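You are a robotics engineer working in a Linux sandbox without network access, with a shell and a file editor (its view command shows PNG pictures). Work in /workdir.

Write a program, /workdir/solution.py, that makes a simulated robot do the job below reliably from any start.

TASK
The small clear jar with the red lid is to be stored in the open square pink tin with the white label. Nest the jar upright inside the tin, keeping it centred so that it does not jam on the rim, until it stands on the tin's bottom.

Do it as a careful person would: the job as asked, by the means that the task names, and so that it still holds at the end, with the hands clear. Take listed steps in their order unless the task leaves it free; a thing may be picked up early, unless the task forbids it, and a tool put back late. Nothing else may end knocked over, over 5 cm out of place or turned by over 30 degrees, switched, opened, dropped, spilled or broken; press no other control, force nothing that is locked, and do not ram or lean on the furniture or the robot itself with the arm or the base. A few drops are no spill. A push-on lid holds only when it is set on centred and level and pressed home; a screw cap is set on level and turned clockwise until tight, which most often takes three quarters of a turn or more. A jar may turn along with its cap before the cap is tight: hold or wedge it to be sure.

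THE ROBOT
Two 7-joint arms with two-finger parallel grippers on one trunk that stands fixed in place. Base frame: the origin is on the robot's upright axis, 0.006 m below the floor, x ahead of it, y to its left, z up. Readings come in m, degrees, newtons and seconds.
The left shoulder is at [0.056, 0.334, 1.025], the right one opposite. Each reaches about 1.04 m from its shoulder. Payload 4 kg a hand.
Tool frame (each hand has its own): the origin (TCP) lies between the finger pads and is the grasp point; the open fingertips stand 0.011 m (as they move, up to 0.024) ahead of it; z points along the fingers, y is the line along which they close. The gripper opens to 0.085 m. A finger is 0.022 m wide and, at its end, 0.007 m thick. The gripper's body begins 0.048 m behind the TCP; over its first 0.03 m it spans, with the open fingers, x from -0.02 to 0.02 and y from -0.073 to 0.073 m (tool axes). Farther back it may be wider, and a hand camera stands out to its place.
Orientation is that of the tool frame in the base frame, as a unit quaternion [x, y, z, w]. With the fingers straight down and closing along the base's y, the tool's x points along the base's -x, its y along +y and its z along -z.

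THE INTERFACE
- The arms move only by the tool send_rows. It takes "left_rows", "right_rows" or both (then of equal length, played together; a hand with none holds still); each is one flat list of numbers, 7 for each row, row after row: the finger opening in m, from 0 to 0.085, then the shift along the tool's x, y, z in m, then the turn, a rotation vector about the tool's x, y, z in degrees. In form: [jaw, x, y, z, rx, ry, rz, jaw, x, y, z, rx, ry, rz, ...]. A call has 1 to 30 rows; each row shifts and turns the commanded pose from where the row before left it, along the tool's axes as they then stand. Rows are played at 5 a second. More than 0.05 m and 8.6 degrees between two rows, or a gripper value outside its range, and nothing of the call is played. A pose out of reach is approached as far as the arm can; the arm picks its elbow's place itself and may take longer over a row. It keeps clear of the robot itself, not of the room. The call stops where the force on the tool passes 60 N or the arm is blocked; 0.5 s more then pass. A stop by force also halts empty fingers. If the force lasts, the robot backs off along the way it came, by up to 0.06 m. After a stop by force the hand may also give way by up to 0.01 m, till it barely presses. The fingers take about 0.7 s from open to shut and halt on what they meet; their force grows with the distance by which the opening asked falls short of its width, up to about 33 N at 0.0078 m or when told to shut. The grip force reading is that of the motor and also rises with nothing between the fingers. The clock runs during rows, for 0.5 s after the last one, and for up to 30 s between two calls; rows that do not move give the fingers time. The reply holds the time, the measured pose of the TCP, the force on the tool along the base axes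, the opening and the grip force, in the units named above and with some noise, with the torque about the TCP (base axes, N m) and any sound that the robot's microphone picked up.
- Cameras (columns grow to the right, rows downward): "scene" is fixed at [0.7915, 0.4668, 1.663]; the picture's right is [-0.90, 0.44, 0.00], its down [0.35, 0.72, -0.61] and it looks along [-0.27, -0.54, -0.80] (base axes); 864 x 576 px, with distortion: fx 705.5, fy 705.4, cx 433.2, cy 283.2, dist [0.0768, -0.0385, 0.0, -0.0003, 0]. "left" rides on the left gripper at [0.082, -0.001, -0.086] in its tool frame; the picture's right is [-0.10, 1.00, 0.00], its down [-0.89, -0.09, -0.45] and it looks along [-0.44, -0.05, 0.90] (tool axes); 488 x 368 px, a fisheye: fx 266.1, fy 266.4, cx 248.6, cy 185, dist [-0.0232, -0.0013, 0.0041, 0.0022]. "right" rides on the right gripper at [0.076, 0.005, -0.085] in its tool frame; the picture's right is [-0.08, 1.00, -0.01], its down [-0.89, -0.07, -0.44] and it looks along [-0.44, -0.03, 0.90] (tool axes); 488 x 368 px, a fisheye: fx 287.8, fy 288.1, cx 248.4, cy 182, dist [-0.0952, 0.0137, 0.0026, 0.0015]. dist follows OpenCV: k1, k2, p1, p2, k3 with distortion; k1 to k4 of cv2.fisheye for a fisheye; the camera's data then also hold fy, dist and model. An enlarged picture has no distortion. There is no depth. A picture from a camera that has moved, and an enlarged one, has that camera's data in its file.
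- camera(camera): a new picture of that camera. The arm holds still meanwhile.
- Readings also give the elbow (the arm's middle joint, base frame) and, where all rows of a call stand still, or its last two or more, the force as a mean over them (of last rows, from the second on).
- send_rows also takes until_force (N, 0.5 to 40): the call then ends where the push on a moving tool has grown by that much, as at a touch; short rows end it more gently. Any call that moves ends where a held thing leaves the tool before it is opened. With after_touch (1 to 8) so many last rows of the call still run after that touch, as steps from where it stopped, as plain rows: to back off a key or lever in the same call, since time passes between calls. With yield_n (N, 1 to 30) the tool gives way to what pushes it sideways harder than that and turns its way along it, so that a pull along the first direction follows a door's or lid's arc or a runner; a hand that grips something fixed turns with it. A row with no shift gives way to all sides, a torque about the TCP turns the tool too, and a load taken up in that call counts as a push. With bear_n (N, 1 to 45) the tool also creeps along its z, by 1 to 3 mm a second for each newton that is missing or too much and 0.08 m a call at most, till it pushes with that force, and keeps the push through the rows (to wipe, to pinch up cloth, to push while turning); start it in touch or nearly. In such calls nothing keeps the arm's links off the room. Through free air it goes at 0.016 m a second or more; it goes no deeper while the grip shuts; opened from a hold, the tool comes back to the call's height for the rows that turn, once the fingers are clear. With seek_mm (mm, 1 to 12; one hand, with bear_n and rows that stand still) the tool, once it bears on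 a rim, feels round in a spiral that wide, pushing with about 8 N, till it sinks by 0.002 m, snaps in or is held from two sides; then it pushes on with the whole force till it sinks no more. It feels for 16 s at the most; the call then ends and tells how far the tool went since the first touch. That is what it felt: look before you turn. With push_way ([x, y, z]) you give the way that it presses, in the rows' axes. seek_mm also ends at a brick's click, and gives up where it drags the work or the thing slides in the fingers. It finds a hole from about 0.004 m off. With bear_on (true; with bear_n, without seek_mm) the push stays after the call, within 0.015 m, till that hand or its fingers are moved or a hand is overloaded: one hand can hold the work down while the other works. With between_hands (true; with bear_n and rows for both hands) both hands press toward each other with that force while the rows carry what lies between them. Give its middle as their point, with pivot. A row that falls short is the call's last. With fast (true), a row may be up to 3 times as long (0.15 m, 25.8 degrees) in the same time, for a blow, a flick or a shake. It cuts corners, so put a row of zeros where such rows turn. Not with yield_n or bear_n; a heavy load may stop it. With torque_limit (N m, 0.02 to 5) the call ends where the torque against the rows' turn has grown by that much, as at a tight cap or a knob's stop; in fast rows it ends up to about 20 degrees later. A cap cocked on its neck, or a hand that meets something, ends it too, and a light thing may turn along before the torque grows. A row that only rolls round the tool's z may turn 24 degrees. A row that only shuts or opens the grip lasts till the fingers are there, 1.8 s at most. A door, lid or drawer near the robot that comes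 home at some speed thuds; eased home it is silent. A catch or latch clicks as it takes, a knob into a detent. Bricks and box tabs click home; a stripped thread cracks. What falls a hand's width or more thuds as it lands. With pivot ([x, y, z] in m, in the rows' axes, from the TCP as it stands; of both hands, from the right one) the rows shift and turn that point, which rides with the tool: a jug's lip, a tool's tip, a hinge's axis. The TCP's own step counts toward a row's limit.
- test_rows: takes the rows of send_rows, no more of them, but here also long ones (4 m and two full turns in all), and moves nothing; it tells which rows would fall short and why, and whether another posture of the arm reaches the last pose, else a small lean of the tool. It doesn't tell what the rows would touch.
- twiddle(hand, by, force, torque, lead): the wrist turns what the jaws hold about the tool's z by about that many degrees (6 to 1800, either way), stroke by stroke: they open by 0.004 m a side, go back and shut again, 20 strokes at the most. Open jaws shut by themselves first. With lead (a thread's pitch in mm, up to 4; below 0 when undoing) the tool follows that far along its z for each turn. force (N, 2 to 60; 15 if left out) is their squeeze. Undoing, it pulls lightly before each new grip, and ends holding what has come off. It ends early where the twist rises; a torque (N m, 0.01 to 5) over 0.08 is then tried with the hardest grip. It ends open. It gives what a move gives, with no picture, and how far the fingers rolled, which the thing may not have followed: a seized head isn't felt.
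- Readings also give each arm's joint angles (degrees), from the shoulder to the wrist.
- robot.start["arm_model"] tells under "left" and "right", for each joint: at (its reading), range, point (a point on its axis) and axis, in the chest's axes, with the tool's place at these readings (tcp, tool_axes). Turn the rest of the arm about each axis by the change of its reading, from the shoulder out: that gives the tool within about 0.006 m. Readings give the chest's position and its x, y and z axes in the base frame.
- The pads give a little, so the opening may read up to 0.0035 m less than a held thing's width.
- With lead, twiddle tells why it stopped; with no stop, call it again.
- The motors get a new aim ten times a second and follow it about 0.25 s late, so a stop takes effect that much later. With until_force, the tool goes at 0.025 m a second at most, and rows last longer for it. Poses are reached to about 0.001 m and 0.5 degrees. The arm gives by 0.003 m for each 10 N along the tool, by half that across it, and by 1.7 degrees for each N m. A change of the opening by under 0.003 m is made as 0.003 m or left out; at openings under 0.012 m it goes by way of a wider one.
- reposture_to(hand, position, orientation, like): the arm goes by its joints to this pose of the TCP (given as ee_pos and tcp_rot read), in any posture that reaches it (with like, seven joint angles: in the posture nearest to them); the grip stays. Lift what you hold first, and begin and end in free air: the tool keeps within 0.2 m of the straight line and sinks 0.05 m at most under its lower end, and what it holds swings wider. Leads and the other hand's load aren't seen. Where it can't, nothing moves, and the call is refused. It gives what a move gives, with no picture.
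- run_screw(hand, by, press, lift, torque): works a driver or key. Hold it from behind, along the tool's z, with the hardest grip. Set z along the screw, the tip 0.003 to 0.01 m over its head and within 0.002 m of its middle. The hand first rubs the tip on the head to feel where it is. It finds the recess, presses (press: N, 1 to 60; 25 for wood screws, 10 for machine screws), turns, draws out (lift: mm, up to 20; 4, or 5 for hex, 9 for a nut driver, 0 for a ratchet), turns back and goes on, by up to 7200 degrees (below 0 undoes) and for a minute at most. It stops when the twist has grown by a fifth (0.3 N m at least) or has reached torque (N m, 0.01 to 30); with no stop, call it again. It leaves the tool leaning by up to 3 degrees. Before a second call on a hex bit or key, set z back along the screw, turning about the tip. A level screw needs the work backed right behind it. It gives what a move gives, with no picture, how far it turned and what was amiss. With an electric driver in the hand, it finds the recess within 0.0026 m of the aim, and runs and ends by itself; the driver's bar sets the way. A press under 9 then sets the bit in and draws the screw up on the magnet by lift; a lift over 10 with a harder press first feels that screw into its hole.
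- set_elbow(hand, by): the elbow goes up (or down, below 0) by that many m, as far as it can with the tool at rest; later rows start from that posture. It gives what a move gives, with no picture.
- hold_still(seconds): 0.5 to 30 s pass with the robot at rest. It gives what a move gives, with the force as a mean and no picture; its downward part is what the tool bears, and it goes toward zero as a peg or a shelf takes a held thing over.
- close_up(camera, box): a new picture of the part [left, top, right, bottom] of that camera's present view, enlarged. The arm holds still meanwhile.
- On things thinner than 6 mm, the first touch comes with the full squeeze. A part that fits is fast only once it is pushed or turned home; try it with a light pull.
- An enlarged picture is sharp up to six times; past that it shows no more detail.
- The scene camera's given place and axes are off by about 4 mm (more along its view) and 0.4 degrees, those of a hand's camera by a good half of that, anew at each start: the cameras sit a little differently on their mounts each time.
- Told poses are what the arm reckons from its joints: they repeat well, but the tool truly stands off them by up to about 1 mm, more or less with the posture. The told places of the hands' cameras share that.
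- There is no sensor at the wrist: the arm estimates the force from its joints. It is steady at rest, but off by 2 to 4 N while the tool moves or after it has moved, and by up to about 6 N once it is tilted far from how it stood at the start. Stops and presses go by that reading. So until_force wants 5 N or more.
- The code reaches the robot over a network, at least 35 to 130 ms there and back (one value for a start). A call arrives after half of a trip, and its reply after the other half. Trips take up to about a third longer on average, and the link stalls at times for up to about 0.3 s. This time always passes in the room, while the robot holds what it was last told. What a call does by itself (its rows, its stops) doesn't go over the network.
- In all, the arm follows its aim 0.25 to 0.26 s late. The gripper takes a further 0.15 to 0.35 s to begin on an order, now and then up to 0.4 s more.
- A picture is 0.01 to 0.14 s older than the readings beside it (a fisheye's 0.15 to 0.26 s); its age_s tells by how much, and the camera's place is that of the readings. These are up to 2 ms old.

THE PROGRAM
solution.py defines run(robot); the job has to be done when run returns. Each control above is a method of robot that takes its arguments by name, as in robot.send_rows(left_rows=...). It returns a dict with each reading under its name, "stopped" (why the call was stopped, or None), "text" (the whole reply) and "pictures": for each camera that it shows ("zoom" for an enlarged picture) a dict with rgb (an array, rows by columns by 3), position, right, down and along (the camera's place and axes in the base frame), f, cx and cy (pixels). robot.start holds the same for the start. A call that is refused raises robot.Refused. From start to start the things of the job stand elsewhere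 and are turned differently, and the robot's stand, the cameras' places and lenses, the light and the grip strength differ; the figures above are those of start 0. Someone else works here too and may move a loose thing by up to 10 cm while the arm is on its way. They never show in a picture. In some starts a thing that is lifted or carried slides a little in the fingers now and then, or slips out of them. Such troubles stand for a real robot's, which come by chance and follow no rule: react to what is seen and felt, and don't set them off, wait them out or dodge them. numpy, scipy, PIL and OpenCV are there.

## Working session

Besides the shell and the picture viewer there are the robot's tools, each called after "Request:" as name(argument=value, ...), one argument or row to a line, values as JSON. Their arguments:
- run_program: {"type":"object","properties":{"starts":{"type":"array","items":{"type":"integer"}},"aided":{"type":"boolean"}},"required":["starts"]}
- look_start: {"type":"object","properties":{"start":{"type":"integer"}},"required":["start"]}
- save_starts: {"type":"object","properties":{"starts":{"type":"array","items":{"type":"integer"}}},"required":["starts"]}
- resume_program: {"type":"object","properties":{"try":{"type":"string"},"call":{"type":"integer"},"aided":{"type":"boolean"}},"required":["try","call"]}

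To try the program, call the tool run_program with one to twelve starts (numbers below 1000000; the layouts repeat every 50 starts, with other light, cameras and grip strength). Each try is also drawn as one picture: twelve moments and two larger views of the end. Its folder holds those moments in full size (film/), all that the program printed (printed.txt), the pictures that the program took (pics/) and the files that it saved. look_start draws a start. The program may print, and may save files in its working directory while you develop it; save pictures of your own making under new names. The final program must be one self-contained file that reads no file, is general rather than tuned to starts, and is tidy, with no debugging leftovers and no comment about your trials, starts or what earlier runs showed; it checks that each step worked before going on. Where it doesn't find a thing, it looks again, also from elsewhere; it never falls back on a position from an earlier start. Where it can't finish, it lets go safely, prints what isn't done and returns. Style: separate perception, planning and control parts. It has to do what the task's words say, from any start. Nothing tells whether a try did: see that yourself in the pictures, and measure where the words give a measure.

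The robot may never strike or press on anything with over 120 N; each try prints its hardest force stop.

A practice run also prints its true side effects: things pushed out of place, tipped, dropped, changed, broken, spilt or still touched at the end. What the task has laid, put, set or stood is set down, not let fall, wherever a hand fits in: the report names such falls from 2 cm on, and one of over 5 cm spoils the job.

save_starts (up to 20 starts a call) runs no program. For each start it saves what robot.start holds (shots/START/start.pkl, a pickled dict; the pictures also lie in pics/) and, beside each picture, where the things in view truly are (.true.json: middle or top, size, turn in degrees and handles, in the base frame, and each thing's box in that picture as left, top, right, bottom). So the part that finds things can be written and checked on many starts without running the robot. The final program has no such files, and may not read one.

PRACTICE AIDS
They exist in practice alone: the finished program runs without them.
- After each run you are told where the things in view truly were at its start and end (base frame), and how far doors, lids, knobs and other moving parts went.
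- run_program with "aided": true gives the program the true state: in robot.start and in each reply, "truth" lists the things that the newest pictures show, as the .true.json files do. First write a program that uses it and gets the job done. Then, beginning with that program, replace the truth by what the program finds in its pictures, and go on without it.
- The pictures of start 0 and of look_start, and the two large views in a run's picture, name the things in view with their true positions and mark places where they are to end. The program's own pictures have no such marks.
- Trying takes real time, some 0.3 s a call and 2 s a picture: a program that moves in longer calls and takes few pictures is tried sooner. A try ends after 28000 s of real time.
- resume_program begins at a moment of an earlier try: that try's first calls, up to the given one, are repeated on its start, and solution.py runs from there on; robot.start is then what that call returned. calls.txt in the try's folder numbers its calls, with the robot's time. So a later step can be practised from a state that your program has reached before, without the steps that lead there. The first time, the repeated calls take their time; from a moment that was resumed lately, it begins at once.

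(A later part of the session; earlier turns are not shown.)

```bash
cd /workdir && cat src/a_head.py src/b_perception.py
```

```text
"""Nest the red-lidded jar upright in the open pink tin.

One hand measures the tin and the jar with its camera, pinches the jar by the
lid and lowers it into the tin with the fingers over two opposite corners. The
hand leans as far as its reach demands while the jar stays upright. The fingers
do not fit between jar and tin, so they let go where they meet the tin, and the
jar's seat is then checked. A jar that has fallen over is first stood up.

Parts: perception, planning, control, and the job that ties them together.
Lengths are in metres and angles in radians, in the base frame unless noted.
"""
from contextlib import suppress
from dataclasses import dataclass, replace
from functools import partial

import cv2
import numpy as np
from scipy.ndimage import binary_opening, distance_transform_edt
from scipy.optimize import least_squares
from scipy.spatial.transform import Rotation

DEG = np.pi / 180
UP = np.array([0.0, 0.0, 1.0])

# Nominal sizes. They seed the search; heights and scales are then measured.
COUNTER_HEIGHT = 0.80
WORK_CENTRE, WORK_SPAN = (0.65, 0.0), 0.52
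JAR_HEIGHT, JAR_RADIUS = 0.095, 0.034
LID_RADIUS, LID_DEPTH, LID_BAND = 0.0288, 0.019, 0.016   # the band is its side without the rounded edges
TIN_HEIGHT, TIN_HALF_WIDTH, TIN_RADIUS, TIN_FLOOR = 0.113, 0.0358, 0.047, 0.004
NECK_START, NECK_END = 0.0095, 0.028                     # the tin's narrowest part, as depths below its rim
BEAD_DEPTH, BEAD_WIDTH = 0.0168, 0.0018                  # the ridge round the outside of that neck
FLASK_HEIGHT, FLASK_RADIUS = 0.26, 0.039

# The gripper, in tool axes.
JAW_OPEN = 0.085
FINGER_HALF_WIDTH = 0.011
TIP_ON_LID, TIP_WHEN_SHUT = 0.0195, 0.024
PAD_EDGES = 0.001 * np.array([  # the edges of one open pad that its hand's camera sees
    (-9.7, 42.5, -25.9), (-9.7, 42.5, 9.8), (9.7, 42.5, 9.8), (9.7, 50.4, 9.8),
    (9.7, 50.4, -25.9), (9.7, 45.2, -25.9), (9.7, 45.2, 9.8)])
HAND_BALLS = 0.001 * np.array([  # x, y, z and radius of balls that fill out the open hand
    (0, 48, 0, 14), (0, -48, 0, 14), (0, 52, -30, 20), (0, -52, -30, 20), (0, 50, -65, 26), (0, -50, -65, 26),
    (0, 0, -90, 40), (-38, 0, -105, 26), (80, 0, -103, 32), (60, 25, -155, 30), (60, -25, -155, 30),
    (0, 0, -135, 45), (0, 0, -190, 50), (0, 0, -250, 55), (0, 0, -310, 60)])
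HAND_CAMERA, HAND_SIGHT = np.array([0.08, 0.0, -0.085]), np.array([-0.35, 0.0, 0.94])

# Moves.
ROW_TIME, ROW_TURN, ROWS_PER_CALL = 0.2, 7 * DEG, 30
TRAVEL_SPEED, CARRY_SPEED, LIFT_SPEED, FEEL_SPEED, CREEP_SPEED = 0.18, 0.07, 0.06, 0.02, 0.01
TOUCH_FORCE, PUSH_FORCE = 8, 18
PLAIN_POSTURE = [0, 0, 0, 80, 0, 100, 0]  # joint angles in degrees
LEANS, EASY_LEAN, STRAIGHT_WRIST_LEAN = np.arange(15, 61, 3) * DEG, 24 * DEG, 55 * DEG

# Handling.
PINCH_DEPTH = 0.02      # the pads take the lid's whole height
BODY_GRIP = 0.042       # from the lid's top to where a lying jar is taken
RELEASE_GAP = 0.0065
CARRY_HEIGHT = 0.045    # of the jar's base: clear of flat things, with little way to fall
RIM_GAP = 0.018         # between the raised jar and the tin's rim
TWISTS = np.array([0, 3.6, -3.6, -7.2, 7.2, 9, 5.4, 1.8, -1.8, -5.4]) * DEG  # turns that ease the jar into the neck
ROCK, ROCKS = -2.5 * DEG, 6  # size and number of the leans that free a wedged jar
PATIENCE = 20           # a setback with the jar in hand uses up 1 of this, any other 3

# Looking and planning.
FAR, NEAR = 0.32, 0.19  # from the hand's camera to what it measures
LOOKOUTS = WORK_CENTRE + np.array([(-0.1, 0.2), (0.15, 0.2), (0.1, -0.15), (-0.1, -0.15)])
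LEAST_SCORE, FAINT_RIM = {"jar": 0.72, "tin": 0.55}, 0.38
IMPOSSIBLE = 100        # the cost of a pose that is out of reach or hits something


def level(angle):
    """Level unit vector(s) at this angle from the base's x."""
    return np.stack([np.cos(angle), np.sin(angle), np.zeros_like(angle)], axis=-1)


def unit(vectors):
    return vectors / np.linalg.norm(vectors, axis=-1, keepdims=True)


def bearing(vector):
    return np.arctan2(vector[1], vector[0])


def level_distance(a, b):
    return float(np.hypot(a[0] - b[0], a[1] - b[1]))


def wrap(angle, period):
    return (angle + period / 2) % period - period / 2


@dataclass
class Thing:
    """The jar or the tin: middle of its top, its turn, its size against the nominal one."""
    top: np.ndarray
    yaw: float = 0.0
    scale: float = 1.0
    lying: bool = False

    @property
    def axis(self):
        """From its base toward its top."""
        return level(self.yaw) if self.lying else UP


@dataclass
class Post:
    """An obstacle as an upright cylinder, with the room to leave round it."""
    top: np.ndarray
    radius: float
    room: float


# ---------------------------------------------------------------------------
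# Perception
# ---------------------------------------------------------------------------

class View:
    """A picture with its camera model."""

    def __init__(self, picture, shift=0.0):
        self.position = np.asarray(picture["position"], float) + shift
        self.axes = np.array([picture["right"], picture["down"], picture["along"]], float)
        self.focal = np.array([picture["f"], picture.get("fy", picture["f"])], float)
        self.centre = np.array([picture["cx"], picture["cy"]], float)
        self.fisheye = picture.get("model") == "fisheye"
        self.dist = np.asarray(picture.get("dist", np.zeros(5)), float)
        self.rgb = self._balanced(np.asarray(picture["rgb"], np.float32))
        self.grey = self.rgb.mean(axis=2)
        self.size = np.array(self.grey.shape[::-1])

    @staticmethod
    def _balanced(rgb):
        """Takes the colour cast out, judged by the brighter pixels with little colour."""
        pixels = rgb[::4, ::4].reshape(-1, 3) + 1.0
        pale = pixels[pixels.min(axis=1) > 0.6 * pixels.max(axis=1)]
        if len(pale) < 50:
            return rgb
        light = pale.mean(axis=1, keepdims=True)
        cast = np.median((pale / light)[light[:, 0] >= np.median(light)], axis=0)
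        return rgb / cast.astype(np.float32)

    def project(self, points):
        x, y, z = np.moveaxis((points - self.position) @ self.axes.T, -1, 0)
        k = self.dist
        if self.fisheye:
            r = np.maximum(np.hypot(x, y), 1e-9)
            angle = np.arctan2(r, z)
            a2 = np.minimum(angle, 1.3) ** 2
            gain = angle * (1 + a2 * (k[0] + a2 * (k[1] + a2 * (k[2] + a2 * k[3])))) / r
            u, v = x * gain, y * gain
        else:
            x, y = x / np.maximum(z, 1e-3), y / np.maximum(z, 1e-3)
            r2 = np.minimum(x * x + y * y, 1.2)
            gain = 1 + r2 * (k[0] + r2 * (k[1] + r2 * k[4]))
            u = x * gain + 2 * k[2] * x * y + k[3] * (r2 + 2 * x * x)
            v = y * gain + 2 * k[3] * x * y + k[2] * (r2 + 2 * y * y)
        return np.stack([u, v], axis=-1) * self.focal + self.centre

    def ray(self, pixel):
        bent = ((np.asarray(pixel, float) - self.centre) / self.focal).reshape(1, 1, 2)
        undistort = cv2.fisheye.undistortPoints if self.fisheye else cv2.undistortPoints
        x, y = undistort(bent, np.eye(3), self.dist).ravel()
        return unit(np.array([x, y, 1.0]) @ self.axes)

    def at_height(self, direction, height):
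        """Where the line of sight in this direction is at that height."""
        return self.position + direction * (height - self.position[2]) / direction[2]

    def sample(self, image, points):
        """The image's values at a 2-d array of points in space; zero outside the picture."""
        pixels = np.clip(self.project(points), -10, self.size + 10).astype(np.float32)
        return cv2.remap(np.asarray(image, np.float32), pixels, None, cv2.INTER_LINEAR)

    def box_around(self, point, radius):
        """The part of the picture that holds a ball, or None if its middle is out of view."""
        middle = self.project(point)
        if np.any(middle < 8) or np.any(middle > self.size - 8):
            return None
        along = unit(point - self.position)
        across = unit(np.cross(along, self.axes[:2]))
        pixels = self.project(point + radius * np.vstack([across, -across]))
        low, high = np.maximum(pixels.min(axis=0), 0), np.minimum(pixels.max(axis=0), self.size)
        return [int(value) for value in (*low, *high)]

    def colour_mask(self, hue, spread, saturation):
        """Pixels within spread degrees of a hue, and at least this saturated."""
        h, s, v = cv2.split(cv2.cvtColor(cv2.GaussianBlur(self.rgb, (0, 0), 0.8), cv2.COLOR_RGB2HSV))
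        return ((np.abs(wrap(h - hue, 360)) < spread) & (s > saturation) & (s * v > 14)).astype(np.uint8)

    def red(self):
        return self.colour_mask(6, 18, 0.3)

    def pink(self):
        return self.colour_mask(342, 28, 0.17)

    def blue(self):
        return self.colour_mask(220, 25, 0.5)


def in_work_area(point):
    return np.abs(point[:2] - WORK_CENTRE).max() < WORK_SPAN


def level_grid(middle, span, cell):
    """Points of a level square, with x along the columns and y along the rows."""
    steps = np.arange(-span, span, cell)
    return middle + np.stack(np.broadcast_arrays(steps, steps[:, None], 0.0), axis=-1)


def lid_outline(top, camera, scale=1.0, side=LID_DEPTH):
    """The upright lid's silhouette as offsets from its top, and their outward directions."""
    outward = level(np.linspace(0, 2 * np.pi, 120, endpoint=False))
    side_shows = outward @ (camera - top) > scale * LID_RADIUS
    depth = np.where(side_shows, side, 0.001)
    return scale * (LID_RADIUS * outward - depth[:, None] * UP), outward


def rim_outline(yaw, scale=1.0):
    """The tin's rounded square mouth as offsets from its middle, and their outward directions."""
    spokes = level(np.linspace(0, 2 * np.pi, 120, endpoint=False))
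    points = spokes / (spokes ** 6).sum(axis=1, keepdims=True) ** (1 / 6)
    turn = Rotation.from_rotvec(yaw * UP)
    return turn.apply(scale * TIN_HALF_WIDTH * points), turn.apply(unit(points ** 5))


def edge_field(image):
    """Each pixel's edge as a vector at twice its angle, so that either side may be the lighter."""
    gy, gx = np.gradient(cv2.GaussianBlur(image, (0, 0), 0.7))
    power = gx * gx + gy * gy + 0.04 ** 2
    return cv2.GaussianBlur(np.dstack([gx * gx - gy * gy, 2 * gx * gy]) / power[..., None], (0, 0), 0.8)


def lid_silhouette(axis, sight):
    """The outline of the lid's red outside, seen along this line, as offsets from its middle."""
    across = unit(np.cross(axis, sight) + 1e-9)
    near = np.cross(axis, across)
    arc = LID_RADIUS * level(np.linspace(0, np.pi, 24)) + LID_BAND / 2 * UP
    return np.vstack([arc @ [across, near, -axis], arc @ [-across, np.copysign(1, axis @ sight) * near, axis]])


def match_lid(view, patch, guess):
    """How well a patch (columns, rows) matches a lid with the guess's height and axis: (score, Thing)."""
    height, centre = (guess.top - LID_DEPTH / 2 * guess.axis)[2], patch.mean(axis=0)
    sight = view.ray(centre)
    middle = view.at_height(sight, height)
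    if sight[2] > -0.2 or height > view.position[2] - 0.06 or not in_work_area(middle):
        return 0.0, guess
    outline = view.project(middle + lid_silhouette(guess.axis, sight))
    moments = cv2.moments(outline.astype(np.float32))
    shift = centre - np.array([moments["m10"], moments["m01"]]) / max(moments["m00"], 1e-6)
    shape = cv2.fillPoly(np.zeros(view.grey.shape, np.uint8), [np.round(outline + shift).astype(np.int32)], 1)
    shared = np.count_nonzero(shape[patch[:, 1], patch[:, 0]])
    top = view.at_height(view.ray(centre + shift), height) + LID_DEPTH / 2 * guess.axis
    return shared / (cv2.countNonZero(shape) + len(patch) - shared), replace(guess, top=top)


def body_doubt(view, jar):
    """A lying jar's contents show as speckles, which unlike an edge vary in every direction."""
    if not jar.lying:
        return 0.0
    light = np.log(view.sample(view.grey, level_grid(jar.top - 0.62 * JAR_HEIGHT * jar.axis, 0.024, 0.004)) + 20)
    slopes = level(np.arange(0, 180, 10) * DEG)[:, :2] @ np.reshape(np.gradient(light), (2, -1))
    return np.interp(np.median(np.abs(slopes), axis=1).min(), (0.015, 0.05), (0.3, 0))


def find_lids(view, guesses):
    """Red patches shaped like the lid, at the height and with the axis of a guess: (score, Thing), best first."""
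    mask = cv2.morphologyEx(view.red(), cv2.MORPH_OPEN, np.ones((3, 3), np.uint8))
    _, labels, stats, _ = cv2.connectedComponentsWithStats(mask)
    found = []
    for label in 1 + np.flatnonzero(stats[1:, cv2.CC_STAT_AREA] >= 80):
        patch = np.argwhere(labels.T == label)
        fits = [match_lid(view, patch, guess) for guess in guesses]
        found += best_first([(score - body_doubt(view, lid), lid) for score, lid in fits if score > 0.55])[:1]
    return best_first(found)


def find_tins(view, around, span):
    """Bare metal, rounded square mouths over a pink body: (score, Thing), best first."""
    cell, half = 0.0015, 36
    plane = level_grid(around, span, cell)
    edges = cv2.split(edge_field(view.sample(np.log(view.grey + 20), plane)))
    yaws = np.arange(0, 90, 6) * DEG
    scores = []
    for yaw in yaws:
        points, outward = rim_outline(yaw)
        columns, rows = np.round(points[:, :2] / cell + half).astype(int).T
        doubled = 2 * bearing(outward.T)
        score = 0
        for edge, weights in zip(edges, (np.cos(doubled), np.sin(doubled))):
            kernel = np.zeros((2 * half + 1, 2 * half + 1), np.float32)
            np.add.at(kernel, (rows, columns), weights / len(weights))
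            score = score + cv2.filter2D(edge, -1, kernel, borderType=cv2.BORDER_CONSTANT)
        scores.append(score)
    best, turn = np.max(scores, axis=0), np.argmax(scores, axis=0)
    peaks = (best == cv2.dilate(best, np.ones((25, 25), np.uint8))) & (best > 0.3)
    masks = view.pink(), view.colour_mask(0, 181, 0.35), view.colour_mask(0, 181, 0.55)
    found = []
    for row, column in zip(*np.nonzero(peaks)):
        tin = Thing(plane[row, column], yaws[turn[row, column]])
        found.append((float(best[row, column]) - colour_doubt(view, tin, *masks), tin))
    return best_first(found)


def colour_doubt(view, tin, pink, coloured, vivid):
    """A coloured mouth rules a tin out. Walls that are not pale pink count against it, though it may be the label."""
    points, outward = rim_outline(tin.yaw)
    mouth = tin.top + np.linspace(0.2, 0.85, 6)[:, None, None] * points
    if view.sample(coloured | pink, mouth).mean() > 0.6:
        return 1.0
    facing = outward @ unit(view.position - tin.top) > 0.4
    if facing.sum() < 20:
        return 0.0
    walls = tin.top + points[facing] - np.linspace(0.022, 0.105, 16)[:, None, None] * UP
    return 0.15 * (view.sample(pink, walls).mean() < 0.04 or view.sample(vivid, walls).mean() > 0.3)


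def find_flask(views, counter):
    """Foot of the tall blue flask, voted for by all the views; None if there is none."""
    feet = level_grid((*WORK_CENTRE, counter), WORK_SPAN, 0.008)
    heights = np.linspace(0.03, 0.17, 6)
    votes = 0
    for view in views:
        blue = view.blue()
        away = unit((feet - view.position) * [1, 1, 0] + 1e-9)
        side = np.cross(away, UP)
        inside = [feet + h * UP + s * FLASK_RADIUS * side for h in heights for s in (-0.7, 0, 0.7)]
        beside = [feet + h * UP + s * FLASK_RADIUS * side for h in heights for s in (-1.4, 1.4)]
        beyond = [feet - 1.3 * FLASK_RADIUS * away, feet + FLASK_HEIGHT * UP]
        shares = [np.mean([view.sample(blue, p) for p in group], axis=0) for group in (inside, beside, beyond)]
        votes = votes + np.maximum(shares[0] - shares[1] - shares[2], 0)
    best = np.unravel_index(cv2.GaussianBlur(votes, (0, 0), 1.2).argmax(), votes.shape)
    return feet[best] if votes[best] > 0.6 else None


def map_hazards(views, jar, tin):
    """A function of points: 0 where a jar would land on bare counter, 1 or more on a thing or near an edge."""
    cell = 0.005
    middle = (jar.top + tin.top) / 2
    middle[2] = tin.top[2] - TIN_HEIGHT + 0.012
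    plane = level_grid(middle, 0.45, cell)
    central = np.linalg.norm(plane - middle, axis=-1) < 0.2
    rgb = np.array([view.sample(view.rgb, plane) for view in views])
    light = np.ma.masked_less(rgb.mean(axis=3), 1)
    usual = np.array([np.percentile([1, *values[central].compressed()], 70) for values in light])
    dark = np.ma.median(light / usual[:, None, None], axis=0).filled(0) < 0.55
    coloured = np.ma.median(np.ptp(rgb, axis=3) / (light + 15), axis=0).filled(0) > 0.22
    for thing in (jar, tin):
        coloured &= np.linalg.norm((plane - thing.top)[..., :2], axis=-1) > 0.05

    def distance_to(mask, least_width):
        disc = cv2.getStructuringElement(cv2.MORPH_ELLIPSE, (round(least_width / cell),) * 2)
        return cell * distance_transform_edt(~binary_opening(mask, disc))

    known = max(level_distance(jar.top - JAR_HEIGHT / 2 * jar.axis, tin.top), 0.2)  # the counter reaches this far
    hazard = (np.interp(distance_to(coloured, 0.025), (0.025, 0.04, 0.07), (1, 0.2, 0))
              + np.interp(distance_to(dark, 0.135), (0.01, 0.05, 0.11), (3, 0.2, 0))
              + np.interp(np.linalg.norm((plane - tin.top)[..., :2], axis=-1) - known, (0, 0.04), (0, 1)))

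    def hazard_at(points):
        cells = np.clip(np.round((points - plane[0, 0]) / cell).astype(int), 0, len(plane) - 1)
        return hazard[cells[..., 1], cells[..., 0]]

    return hazard_at


def best_first(scored):
    return sorted(scored, key=lambda entry: -entry[0])


def fit_outline(view, signal, outline, guess, reach, pattern=((0.0, 1.0),)):
    """Moves a model outline onto the edges where the signal falls going outward.

    outline(parameters) gives points in space and their outward directions. The pattern
    lists all the edges that run along the outline, as (distance outward, weight).
    Returns the parameters and, for each point, the strength of the edge that it lies on, or zero.
    """
    points, outward = outline(guess)
    signal = cv2.GaussianBlur(signal, (0, 0), 1.0)
    steps = np.arange(-reach, reach, 0.0001)
    match = 0
    for offset, weight in pattern:
        profiles = view.sample(signal, points[:, None] + (steps + offset)[..., None] * outward[:, None])
        fall = cv2.blur(profiles[:, :-8] - profiles[:, 8:], (1, 3))
        match = match + np.sqrt(np.maximum(weight * fall, 0))
    strength = match.max(axis=1)
    clear = strength > max(2.0, 0.45 * np.median(strength))
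    if clear.mean() < 0.25:
        return guess, 0 * strength
    edges = view.project(points + steps[match.argmax(axis=1) + 4, None] * outward)
    per_mm = view.project(points + 0.001 * outward) - view.project(points)
    gauge = per_mm / (per_mm ** 2).sum(axis=1, keepdims=True)

    def misfit_mm(trial):
        return clear * ((view.project(outline(trial)[0]) - edges) * gauge).sum(axis=1)

    fit = least_squares(misfit_mm, guess, loss="cauchy", f_scale=150 * reach, x_scale="jac")
    return fit.x, strength * clear * (np.abs(fit.fun) < 0.6)


def fit_lid(view, lid):
    """The lid placed exactly in a close view, its distance judged by its size; or None.

    Down in the tin its side may be hidden, and then its top alone has to do.
    """
    redness = view.rgb[..., 0] - view.rgb[..., 1]
    fits = []
    for side in (LID_DEPTH, 0.001):
        top = lid.top
        for reach in (0.008, 0.004, 0.002, 0.0015):
            points, outward = lid_outline(top, view.position, lid.scale, side)
            top, support = fit_outline(view, redness, lambda p: (p + points, outward), top, reach)
        fits.append((np.mean(support > 0), replace(lid, top=top)))
    share, lid = best_first(fits)[0]
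    return lid if share > 0.6 else None


def rim_pattern(camera, points, outward):
    """The mouth is darker than its rim, and a dark bead shows below the rim on the walls that face the camera."""
    sight = camera - points
    facing = (sight * outward).sum(axis=1, keepdims=True) / sight[:, 2:]
    bead = BEAD_DEPTH * facing
    return [(0.0, 1.0), (bead, -0.5 * (facing > 0.05)), (bead + BEAD_WIDTH, 0.7 * (facing > -0.02))]


def fit_rim(view, tin):
    """The tin's mouth placed exactly in a close view, its distance judged by its size; or None."""
    def outline(parameters):
        points, outward = rim_outline(parameters[3], tin.scale)
        return parameters[:3] + points, outward

    darkness = -60 * np.log(view.grey + 20)
    fits = []
    for further in (0.0, -0.012, 0.012):
        fit = np.array([*tin.top + further * unit(tin.top - view.position), tin.yaw])
        for reach in (0.005, 0.003, 0.002, 0.0015):
            fit, support = fit_outline(view, darkness, outline, fit, reach, rim_pattern(view.position, *outline(fit)))
        if np.mean(support > 0) > 0.6:
            fits.append((support.mean(), replace(tin, top=fit[:3], yaw=fit[3])))
    return best_first(fits)[0][1] if fits else None


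def fit_camera_shift(view, tcp, rotation):
    """How far the hand's camera sits from its told place (tool axes), judged by the open pads."""
    corners = tcp + np.stack([PAD_EDGES, PAD_EDGES * (1, -1, 1)]) @ rotation.T
    lines = np.diff(corners, axis=1)
    shares = np.linspace(0.15, 0.85, 8)[:, None, None, None]
    points, further = ((corners[:, :-1] + (shares + more) * lines).reshape(-1, 3) for more in (0, 0.01))
    doubled = 2 * bearing((view.project(further) - view.project(points)).T) + np.pi
    edges = edge_field(np.log(view.grey + 20))
    grid = np.stack(np.meshgrid(*[np.linspace(-1, 1, 25)] * 3), axis=-1).reshape(-1, 3)
    shift, score = np.zeros(3), 0.0
    for reach in (0.012, 0.0015):
        shifts = shift + reach * grid
        seen_at = points - (shifts @ rotation.T)[:, None]
        scores = (view.sample(edges, seen_at) * level(doubled)[:, :2]).sum(axis=2).mean(axis=1)
        shift, score = shifts[scores.argmax()], scores.max()
    return score, shift


def triangulate(sightings):
    """Joins (camera place, Thing) sightings into one Thing of true size; None if they disagree."""
    def misfit(parameters):
        top, scale = parameters[:3], parameters[3]
        terms = [[(scale - 1) / 0.025]]
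        for camera, thing in sightings:
            sight = (thing.top - camera) * scale / thing.scale
            error = (0.02 if thing.lying else 0.005) * np.linalg.norm(sight)
            terms += [(camera + sight - top) / error, (thing.axis - last.axis) / 0.1]
        return np.concatenate(terms)

    last = sightings[-1][1]
    fit = least_squares(misfit, [*last.top, last.scale])
    return replace(last, top=fit.x[:3], scale=fit.x[3]) if np.abs(fit.fun).max() < 3 else None


FITS = {"jar": fit_lid, "tin": fit_rim}
HEIGHTS = {"jar": JAR_HEIGHT, "tin": TIN_HEIGHT}


class World:
    """What is known of the things on the counter."""

    def __init__(self):
        self.things = {"tin": None, "jar": None}
        self.doubted = {"tin": [], "jar": []}
        self.counter = COUNTER_HEIGHT
        self.flask = None
        self.views = []

    @property
    def jar(self):
        return self.things["jar"]

    @property
    def tin(self):
        return self.things["tin"]

    def survey(self, views):
        """Takes the things' rough places from these views, and names those still unknown."""
        self.views = []
        self.add_views(views)
        return [name for name in self.things if not (any(self.spot(name, view) for view in views) or self.things[name])]

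    def add_views(self, views):
        self.views += views
        flask = find_flask(self.views, self.counter)
        if flask is not None:
            self.flask = flask

    def spot(self, name, view):
        """Notes and returns where the view roughly shows a thing; None if it does not show it."""
        thing = self.seen(name, view)
        if thing:
            self.things[name] = thing
        return thing

    def seen(self, name, view):
        """The likeliest such thing in the view: near its last place if it has one. Right there, a faint rim will do."""
        last = self.things[name]
        ranked = []
        for score, thing in self._tins(view) if name == "tin" else self._lids(view):
            if last:
                moved = level_distance(thing.top, last.top)
                least = FAINT_RIM if name == "tin" and moved < 0.025 else LEAST_SCORE[name]
                if score > least and moved < (0.3 if thing.lying else 0.15):
                    ranked.append((score - moved, replace(thing, scale=last.scale)))
            else:
                score -= 0.1 * sum(level_distance(thing.top, place) < 0.08 for place in self.doubted[name])
                if score > LEAST_SCORE[name]:
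                    ranked.append((score, thing))
        return best_first(ranked)[0][1] if ranked else None

    def _tins(self, view):
        if self.tin:
            return find_tins(view, self.tin.top, 0.2)
        return find_tins(view, (*WORK_CENTRE, self.counter + TIN_HEIGHT), WORK_SPAN)

    def _lids(self, view):
        """The jar may stand on the counter or on a flat thing, lie any way round, or be at any depth in the tin."""
        def standing(rises):
            return [Thing((self.counter + JAR_HEIGHT + rise) * UP) for rise in rises]

        lying = [Thing((self.counter + JAR_RADIUS) * UP, yaw, lying=True) for yaw in np.arange(0, 360, 4) * DEG]
        found = find_lids(view, standing([0, 0.03]) + lying)
        if self.tin:
            found = [(score, lid) for score, lid in found if lid.lying or level_distance(lid.top, self.tin.top) > 0.055]
            found += [(score, lid) for score, lid in find_lids(view, standing(np.arange(0, TIN_HEIGHT, 0.01)))
                      if level_distance(lid.top, self.tin.top) < 0.03]
        return found

    def forget(self, name):
        self.doubted[name].append(self.things[name].top)
        self.things[name] = None

    def note_measured(self, name, thing):
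        """A measured thing also tells the counter's height, unless it is the jar and stands on something else."""
        self.things[name] = thing
        foot = thing.top[2] - thing.scale * HEIGHTS[name]
        if name == "tin" or (abs(foot - self.counter) < 0.008 and not self.jar_is_over_tin()):
            self.counter = foot

    def jar_left_at(self, place):
        """Expects the jar to stand below the place where it leaves the hand."""
        top = np.array([*place[:2], self.counter + self.jar.scale * JAR_HEIGHT])
        self.things["jar"] = Thing(top, scale=self.jar.scale)

    def jar_is_over_tin(self):
        return level_distance(self.jar.top, self.tin.top) < 0.03

    def jar_is_sunk(self):
        """Inside the tin, too deep to be taken by the lid."""
        return self.jar_is_over_tin() and self.jar.top[2] < self.tin.top[2] + PINCH_DEPTH + 0.02

    def nested_height(self):
        return self.counter + TIN_FLOOR + self.jar.scale * JAR_HEIGHT

    def clutter_height(self):
        """A height that only the flask rises above."""
        return max([self.counter + TIN_HEIGHT, *(thing.top[2] for thing in self.things.values() if thing)])

    def posts(self):
        return [] if self.flask is None else [Post(self.flask + FLASK_HEIGHT * UP, FLASK_RADIUS, 0.05)]

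    def hazards(self):
        return map_hazards(self.views, self.jar, self.tin)
```

```bash
cd /workdir && cat src/c_planning.py src/d_control.py
```

```text
# ---------------------------------------------------------------------------
# Planning
#
# A pose is [x, y, z, heading, lean, roll]: the TCP's place, the way that the
# fingers lean toward, how far they lean from straight down, and a sideways turn
# about the heading. Without roll they close along a level line; with a positive
# lean the camera is on their upper side. Poses may come in arrays.
# ---------------------------------------------------------------------------

def tool_axes(poses):
    """The tool's x, y and z as columns."""
    ahead, lean, roll = level(poses[..., 3]), poses[..., 4:5], poses[..., 5:]
    up = UP * np.cos(roll) + np.cross(ahead, UP) * np.sin(roll)
    x = ahead * np.cos(lean) + up * np.sin(lean)
    z = ahead * np.sin(lean) - up * np.cos(lean)
    return np.stack([x, np.cross(z, x), z], axis=-1)


def pose_at(point, target, heading, lean, roll=0.0):
    """The pose that brings a point of the tool to the target."""
    poses = np.stack(np.broadcast_arrays(*target, heading, lean, roll), axis=-1).astype(float)
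    return shifted(poses, -tool_axes(poses) @ point)


def shifted(poses, shifts):
    return poses + np.concatenate([shifts, np.zeros_like(shifts)], axis=-1)


def raised(poses, rise):
    return shifted(poses, rise * UP)


def fingertip(ahead):
    """The lowest edge of the leaning fingers, in tool axes."""
    return np.array([-FINGER_HALF_WIDTH, 0, ahead])


def pinch_point(lean):
    """Where the lid's top belongs in tool axes, so that the pads' lowest part takes its edge."""
    down = np.array([-np.sin(lean), 0, np.cos(lean)])
    inset = 0.004
    patch = np.array([(inset - FINGER_HALF_WIDTH) * min(1, lean / (30 * DEG)), 0, TIP_ON_LID - inset])
    return patch + (inset - PINCH_DEPTH) * down


def grasp_poses(lid, heading, lean):
    """Over the lid and round the lid."""
    grasp = pose_at(pinch_point(lean), lid.top, heading, lean)
    return np.stack([raised(grasp, PINCH_DEPTH + 0.04), grasp])


def nesting_poses(lid, tin, heading, lean):
    """With the jar held: over the tin and down in it."""
    down = pose_at(pinch_point(lean), tin.top, heading, lean)
    return np.stack([raised(down, RIM_GAP + lid.scale * JAR_HEIGHT), down])


def along(ways, count=10):
    """So many poses on each leg of the way(s), and the length of the step to each."""
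    poses = np.concatenate([ways[:1], *(np.linspace(a, b, count + 1)[1:] for a, b in zip(ways, ways[1:]))])
    return poses[1:], np.linalg.norm(np.diff(poses, axis=0) * np.repeat([1, 0.05], 3), axis=-1)


def improve(way, judge, freedom, count):
    """Random search, as far as each number of the way is free. judge(ways) gives their costs and worst strains."""
    scatter = np.random.default_rng(0)
    for spread in np.geomspace(0.15, 0.008, 8):
        ways = np.repeat(way[:, None], count, axis=1)
        ways[:, 1:] += spread * scatter.normal(size=ways[:, 1:].shape) * np.array(freedom)[:, None]
        way = ways[:, judge(ways)[0].argmin()]
    return way, judge(way)[1]


def strain_of(margins):
    """Sums up margins: each costs nothing above 1, about 1 near 0, and over IMPOSSIBLE below 0."""
    margins = np.array(margins)
    return (np.maximum(1 - margins, 0) ** 2 + IMPOSSIBLE * (margins < 0)).sum(axis=0)


class Planner:
    """Picks poses and ways for one arm: within its reach and clear of the obstacles."""

    def __init__(self, start, hand):
        model = start["arm_model"][hand]
        joints = np.array([*model["point"][1::2], model["tcp"]])
        self.shoulder = start["chest position"] + joints[0] @ np.array(start["chest axes"])
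        self.upper_arm, self.forearm, self.hand = np.linalg.norm(np.diff(joints, axis=0), axis=1)
        self.reach = self.upper_arm + self.forearm - 0.022

    def headings(self, target):
        """Headings that keep the last joint well inside its range, and the cost of each."""
        offsets = np.arange(-110, 111, 1.0) * DEG
        return bearing(target - self.shoulder) + offsets, 0.4 * offsets ** 2

    def strain(self, poses, posts, loaded=False):
        """0 for an easy pose, about 1 at the edge of reach or room, over IMPOSSIBLE beyond."""
        axes, tcp = tool_axes(poses), poses[..., :3]
        wrist = tcp - self.hand * axes[..., 2]
        span = np.linalg.norm(wrist - self.shoulder, axis=-1, keepdims=True)
        line = (wrist - self.shoulder) / span
        forward = (span ** 2 + self.upper_arm ** 2 - self.forearm ** 2) / (2 * span)
        rise = np.sqrt(np.maximum(self.upper_arm ** 2 - forward ** 2, 0))
        elbow = self.shoulder + forward * line + rise * unit(UP - line * line[..., 2:])
        bend = np.arccos(np.clip((unit(wrist - elbow) * axes[..., 2]).sum(axis=-1), -1, 1))
        margins = [(self.reach - span[..., 0]) / 0.035, (span[..., 0] - 0.28) / 0.05,
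                   (np.linalg.norm((wrist - self.shoulder)[..., :2], axis=-1) - 0.12) / 0.05,
                   (117 * DEG - bend) / (6 * DEG)]

        balls = [(tcp + axes @ ball[:3], ball[3]) for ball in HAND_BALLS]
        balls += [(wrist + share * (elbow - wrist), 0.055) for share in (0.25, 0.5, 0.75)]
        if loaded:
            balls += [(tcp - depth * UP, JAR_RADIUS + 0.004) for depth in (0.025, 0.056)]
        centres = np.stack([centre for centre, _ in balls], axis=-2)
        radii = np.array([radius for _, radius in balls])
        for post in posts:
            beside = np.linalg.norm((centres - post.top)[..., :2], axis=-1) - post.radius
            above = centres[..., 2] - post.top[2]
            gaps = np.where((beside > 0) & (above > 0), np.hypot(beside, above), np.maximum(beside, above))
            margins.append((gaps - radii).min(axis=-1) / post.room)
        return strain_of(margins)

    def grasp(self, lid, tin, lean, posts):
        """Cost and poses of the best way to take the jar with this lean."""
        headings, costs = self.headings(lid.top)
        poses = grasp_poses(lid, headings, lean)
        costs = costs + self.strain(poses, [*posts, Post(tin.top, TIN_RADIUS, 0.01)]).max(axis=0)
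        return costs.min(), poses[:, costs.argmin()]

    def nesting(self, lid, tin, lean, posts):
        """Cost and poses of the best way into the tin; the fingers get deepest in its corners."""
        headings, costs = self.headings(tin.top)
        poses = nesting_poses(lid, tin, headings, lean)
        off_corners = np.abs(wrap(headings - tin.yaw - 45 * DEG, 90 * DEG))
        costs = costs + 3 * np.minimum(off_corners / (15 * DEG), 1) ** 2 + self.strain(poses, posts, True).max(axis=0)
        return costs.min(), poses[:, costs.argmin()]

    def lean(self, lid, tin, posts):
        """Cost and angle of the lean that best serves both the grasp and the nesting."""
        return min((self.grasp(lid, tin, lean, posts)[0] + self.nesting(lid, tin, lean, posts)[0]
                    + 4 * (lean - EASY_LEAN) ** 2, lean) for lean in LEANS)

    def vantage(self, target, distance, heading, lean, posts):
        """A pose, turned about like this, that has the target in view at that distance."""
        headings, costs = self.headings(target)
        poses = pose_at(HAND_CAMERA + distance * HAND_SIGHT, target, headings[::5], LEANS[:, None])
        costs = 0.1 * costs[::5] + ((poses[..., 3:5] - [heading, lean]) ** 2).sum(axis=-1) + self.strain(poses, posts)
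        return poses.reshape(-1, 6)[costs.argmin()]

    def drawn_in(self, direction, lean=0.0):
        """Pose(s) above all the things, in this direction from the shoulder, with the upper arm upright."""
        place = self.shoulder + (0.29 + self.hand * np.sin(lean)) * level(direction) + 0.17 * UP
        return pose_at(np.zeros(3), place.T, direction, lean)

    def parking(self, camera, targets):
        """A pose beside the shoulder, away from the targets and from the fixed camera's view of them."""
        poses = self.drawn_in(np.sign(self.shoulder[1]) * np.arange(55, 111, 5) * DEG)
        hands = poses[:, None, :3] + np.linspace(0, self.hand, 4)[:, None] * UP
        sight_lines = np.linspace(camera, targets, 30).reshape(-1, 1, 1, 3)
        gaps = np.linalg.norm(hands - sight_lines, axis=-1).min(axis=(0, 2))
        return poses[np.minimum(gaps, 0.3).argmax()]

    def carry(self, start, over, tin, posts, hazard_at):
        """Poses on a level way from start to a spot beside the tin, where the jar is to be raised.

        The way keeps over bare counter where it can, so that a jar that slips lands upright.
        None if there is no clear way.
        """
        def judge(ways):
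            ways = np.stack([*ways[:-1], raised(ways[-2], over[2] - start[2]), ways[-1]])
            strain = self.strain(along(ways)[0], [*posts, Post(tin.top, TIN_RADIUS, 0.016)], True).max(axis=0)
            poses, steps = along(ways, 40)
            hazards = hazard_at(poses[..., :3]) + 0.7 * (poses[..., 2] > start[2] + 0.01)
            return (steps * (1 + 25 * hazards)).sum(axis=0) + 10 * strain ** 2, strain

        way = np.linspace(start, over, 5)
        way[:-1, 2] = start[2]
        way, strain = improve(way, judge, np.outer([0, 1, 1, 1, 0], [0.7, 0.7, 0, 3, 0, 0]), 1500)
        return way[1:-1] if strain < IMPOSSIBLE else None

    def resting(self, start, drop, tin, posts, hazard_at, tried):
        """A pose level with start, over bare counter that lies this far under the jar, and away from those tried."""
        ends = shifted(start, level_grid(0.0, 0.2, 0.02).reshape(-1, 3))
        poses = np.stack([*np.linspace(start, ends, 6)[1:], raised(ends, -drop)])
        costs = self.strain(poses, [*posts, Post(tin.top, TIN_RADIUS, 0.025)], True).sum(axis=0)
        costs += 3 * hazard_at(ends[:, :3]) + sum(2 * (np.linalg.norm(ends - end, axis=-1) < 0.09) for end in tried)
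        return ends[np.argmin(costs + np.linalg.norm(ends - start, axis=-1))]

    def righting(self, jar, tin, posts, hazard_at):
        """Cost and poses of a way to stand the lying jar up or, failing that, to lay it handier first."""
        for pitch, penalty in ((90 * DEG, 0), (0, IMPOSSIBLE / 2)):
            plans = [self.turning(jar, tin, posts, hazard_at, pitch, sense) for sense in (1, -1)]
            strain, poses = min(plans, key=lambda plan: plan[0])
            if strain < IMPOSSIBLE:
                break
        return strain + penalty, poses

    def turning(self, jar, tin, posts, hazard_at, pitch, sense):
        """Strain and poses of a way to turn the lying jar: round its body, lifted, turned, and down again.

        The lid points along the hand's heading (sense 1) or against it (-1), and is raised by about the pitch;
        the jar settles the rest by itself. With no pitch, the jar is brought nearer, lid first.
        """
        def poses_of(grips):
            x, y, z, *angles = np.moveaxis(grips, -1, 0)
            pick, put = pose_at(np.array([0, 0, 0.009]), (x, y, z), *angles)
            return np.stack([pick, raised(pick, 0.06), raised(put, 0.04), put])

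        def judge(grips):
            poses, steps = along(poses_of(grips), 5)
            strains = self.strain(poses, [*posts, Post(tin.top, TIN_RADIUS, 0.03)], True)
            off_middle = np.abs(grips[..., 3:] - [outward, 22 * DEG, 0]) / ([140, 60, 22] * np.array(DEG))
            tilt = np.abs(sense * (grips[1, ..., 4] - grips[0, ..., 4]) - pitch) / (20 * DEG)
            strain = strains.max(axis=0) + strain_of(2 * (1 - np.array([*off_middle[0].T, *off_middle[1].T, tilt])))
            place, axis = grips[1, ..., :3], sense * level(grips[1, ..., 3])
            away = np.cos(pitch) * np.linalg.norm(place + 0.3 * axis - self.shoulder, axis=-1)
            spot = 10 * hazard_at(place) + steps.sum(axis=0) + 6 * away
            return strain + strains.mean(axis=0) + spot + 0.1 * tilt, strain

        outward = bearing(jar.top - self.shoulder)
        heading = outward + wrap(bearing(sense * jar.axis) - outward, 2 * np.pi)
        start = jar.top - BODY_GRIP * jar.axis
        end = start + np.sin(pitch) * (JAR_HEIGHT - BODY_GRIP - JAR_RADIUS) * UP
        grips = np.array([[*start, heading, 22 * DEG - sense * pitch / 2, 0],
                          [*end, heading, 22 * DEG + sense * pitch / 2, 0]])
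        grips, strain = improve(grips, judge, [[0, 0, 0, 0, 1.5, 1.5], [0.7, 0.7, 0, 6, 1.5, 0]], 1500)
        return strain, poses_of(grips)

    def route(self, start, goal, posts):
        """Poses on a short, clear way to the goal; None if there is no such way."""
        def judge(ways):
            poses, steps = along(ways)
            strains = self.strain(poses, posts)
            return steps.sum(axis=0) + strains.mean(axis=0) + 2 * strains.max(axis=0), strains.max(axis=0)

        way = np.linspace(start, goal, 4)
        at_ends, strain = self.strain(way[[0, -1]], posts), judge(way)[1]
        if strain > at_ends.max() + 0.01:
            way, strain = improve(way, judge, np.outer([0, 1, 1, 0], [1, 1, 1, 4, 0, 0]), 80)
        return way[1:] if strain < max(IMPOSSIBLE, at_ends[0] + 0.5) else None


# ---------------------------------------------------------------------------
# Control
# ---------------------------------------------------------------------------

class Arm:
    """One arm: its readings, its moves, its fingers and its camera."""

    def __init__(self, robot, hand):
        self.robot, self.hand = robot, hand
        self.planner = Planner(robot.start, hand)
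        self.reading = robot.start
        self.jaw = JAW_OPEN
        self.camera_score, self.camera_shift = 0.0, np.zeros(3)
        self._aim_at_reading(self.direction + self.joints[6] * np.sign(robot.start["arm_model"][hand]["axis"][6][2]))

    @property
    def tcp(self):
        return np.array(self.reading[f"{self.hand}_ee_pos"])

    @property
    def axes(self):
        return Rotation.from_quat(self.reading[f"{self.hand}_tcp_rot"]).as_matrix()

    @property
    def opening(self):
        return self.reading[f"{self.hand}_opening"]

    @property
    def joints(self):
        return np.array(self.reading[f"{self.hand}_joint angles"]) * DEG

    @property
    def direction(self):
        return bearing(self.tcp - self.planner.shoulder)

    def to_base(self, point):
        return self.tcp + self.axes @ point

    def to_tool(self, point):
        return (point - self.tcp) @ self.axes

    def _aim_at_reading(self, near_heading):
        """Takes the measured pose for the commanded one. Headings count on through whole turns, as joints do."""
        x, y, z = self.axes.T
        heading = near_heading + wrap(bearing(y) + np.pi / 2 - near_heading, 2 * np.pi)
        self.pose = np.array([*self.tcp, heading, np.arctan2(x[2], -z[2]), -np.arcsin(y[2])])

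    def _send(self, rows, **options):
        rows = {f"{self.hand}_rows": [float(value) for row in rows for value in row]}
        self.reading = self.robot.send_rows(**rows, **options)

    def _arrives(self):
        if np.linalg.norm(self.tcp - self.pose[:3]) > 0.004:
            self.reading = self.robot.hold_still(seconds=0.5)
        return np.linalg.norm(self.tcp - self.pose[:3]) < 0.006

    def follow(self, poses, speed, **options):
        """Goes through these poses; False if it was stopped or fell short."""
        steps = []
        for origin, goal in zip([self.pose, *poses], poses):
            shift, turn = np.linalg.norm((goal - origin)[:3]), np.linalg.norm((goal - origin)[3:])
            count = int(max(shift / (speed * ROW_TIME), turn / ROW_TURN)) + 1
            steps.extend(np.linspace(origin, goal, count + 1)[1:])
        for first in range(0, len(steps), ROWS_PER_CALL):
            rows, heading = [], self.pose[3]
            for pose in steps[first:first + ROWS_PER_CALL]:
                axes = tool_axes(self.pose)
                turn = Rotation.from_matrix(axes.T @ tool_axes(pose)).as_rotvec()
                rows.append([self.jaw, *(pose - self.pose)[:3] @ axes, *turn / DEG])
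                self.pose = pose
            self._send(rows, **options)
            if self.reading["stopped"] or not self._arrives():
                self._aim_at_reading((heading + self.pose[3]) / 2)
                return False
        return True

    def move(self, pose, speed):
        return self.follow([pose], speed)

    def feel(self, pose, speed, forces=(TOUCH_FORCE, TOUCH_FORCE)):
        """Goes toward the pose; False if it touched something or lost what it held.

        The force reading is rough and may stop it for nothing, so each of the forces gets a try.
        """
        opening = self.opening
        return any(self.follow([pose], speed, until_force=force)
                   for force in forces if self.opening > opening - 0.004)

    def is_twisted(self):
        return self.joints[1] < 2 * DEG or abs(self.joints[2]) > 60 * DEG or abs(self.joints[4]) > 90 * DEG

    def untwist(self):
        """Goes by the joints to the plain drawn-in posture. A flipped wrist turns back only while nearly straight."""
        for lean in (STRAIGHT_WRIST_LEAN, STRAIGHT_WRIST_LEAN, 0.0):
            if lean == 0 or self.joints[5] < 0:
                pose = self.planner.drawn_in(0.0, lean)
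                self.reading = self.robot.reposture_to(
                    hand=self.hand, position=pose[:3].tolist(), like=PLAIN_POSTURE,
                    orientation=Rotation.from_matrix(tool_axes(pose)).as_quat().tolist())
                self._aim_at_reading(0.0)

    def set_jaw(self, opening):
        self.jaw = opening
        self._send([[opening, 0, 0, 0, 0, 0, 0]] * 3)

    def look(self):
        """A view from the hand at rest; the open pads in it show where the camera really sits."""
        self.reading = self.robot.hold_still(seconds=0.5)
        picture = self.robot.camera(camera=self.hand)["pictures"][self.hand]
        if self.camera_score < 0.7 and self.opening > JAW_OPEN - 0.001:
            score, shift = fit_camera_shift(View(picture), self.tcp, self.axes)
            if score > max(self.camera_score, 0.5):
                self.camera_score, self.camera_shift = score, shift
        return View(picture, self.axes @ self.camera_shift)

    def look_closely(self, box):
        picture = self.robot.close_up(camera=self.hand, box=box)["pictures"]["zoom"]
        return View(picture, self.axes @ self.camera_shift)
```

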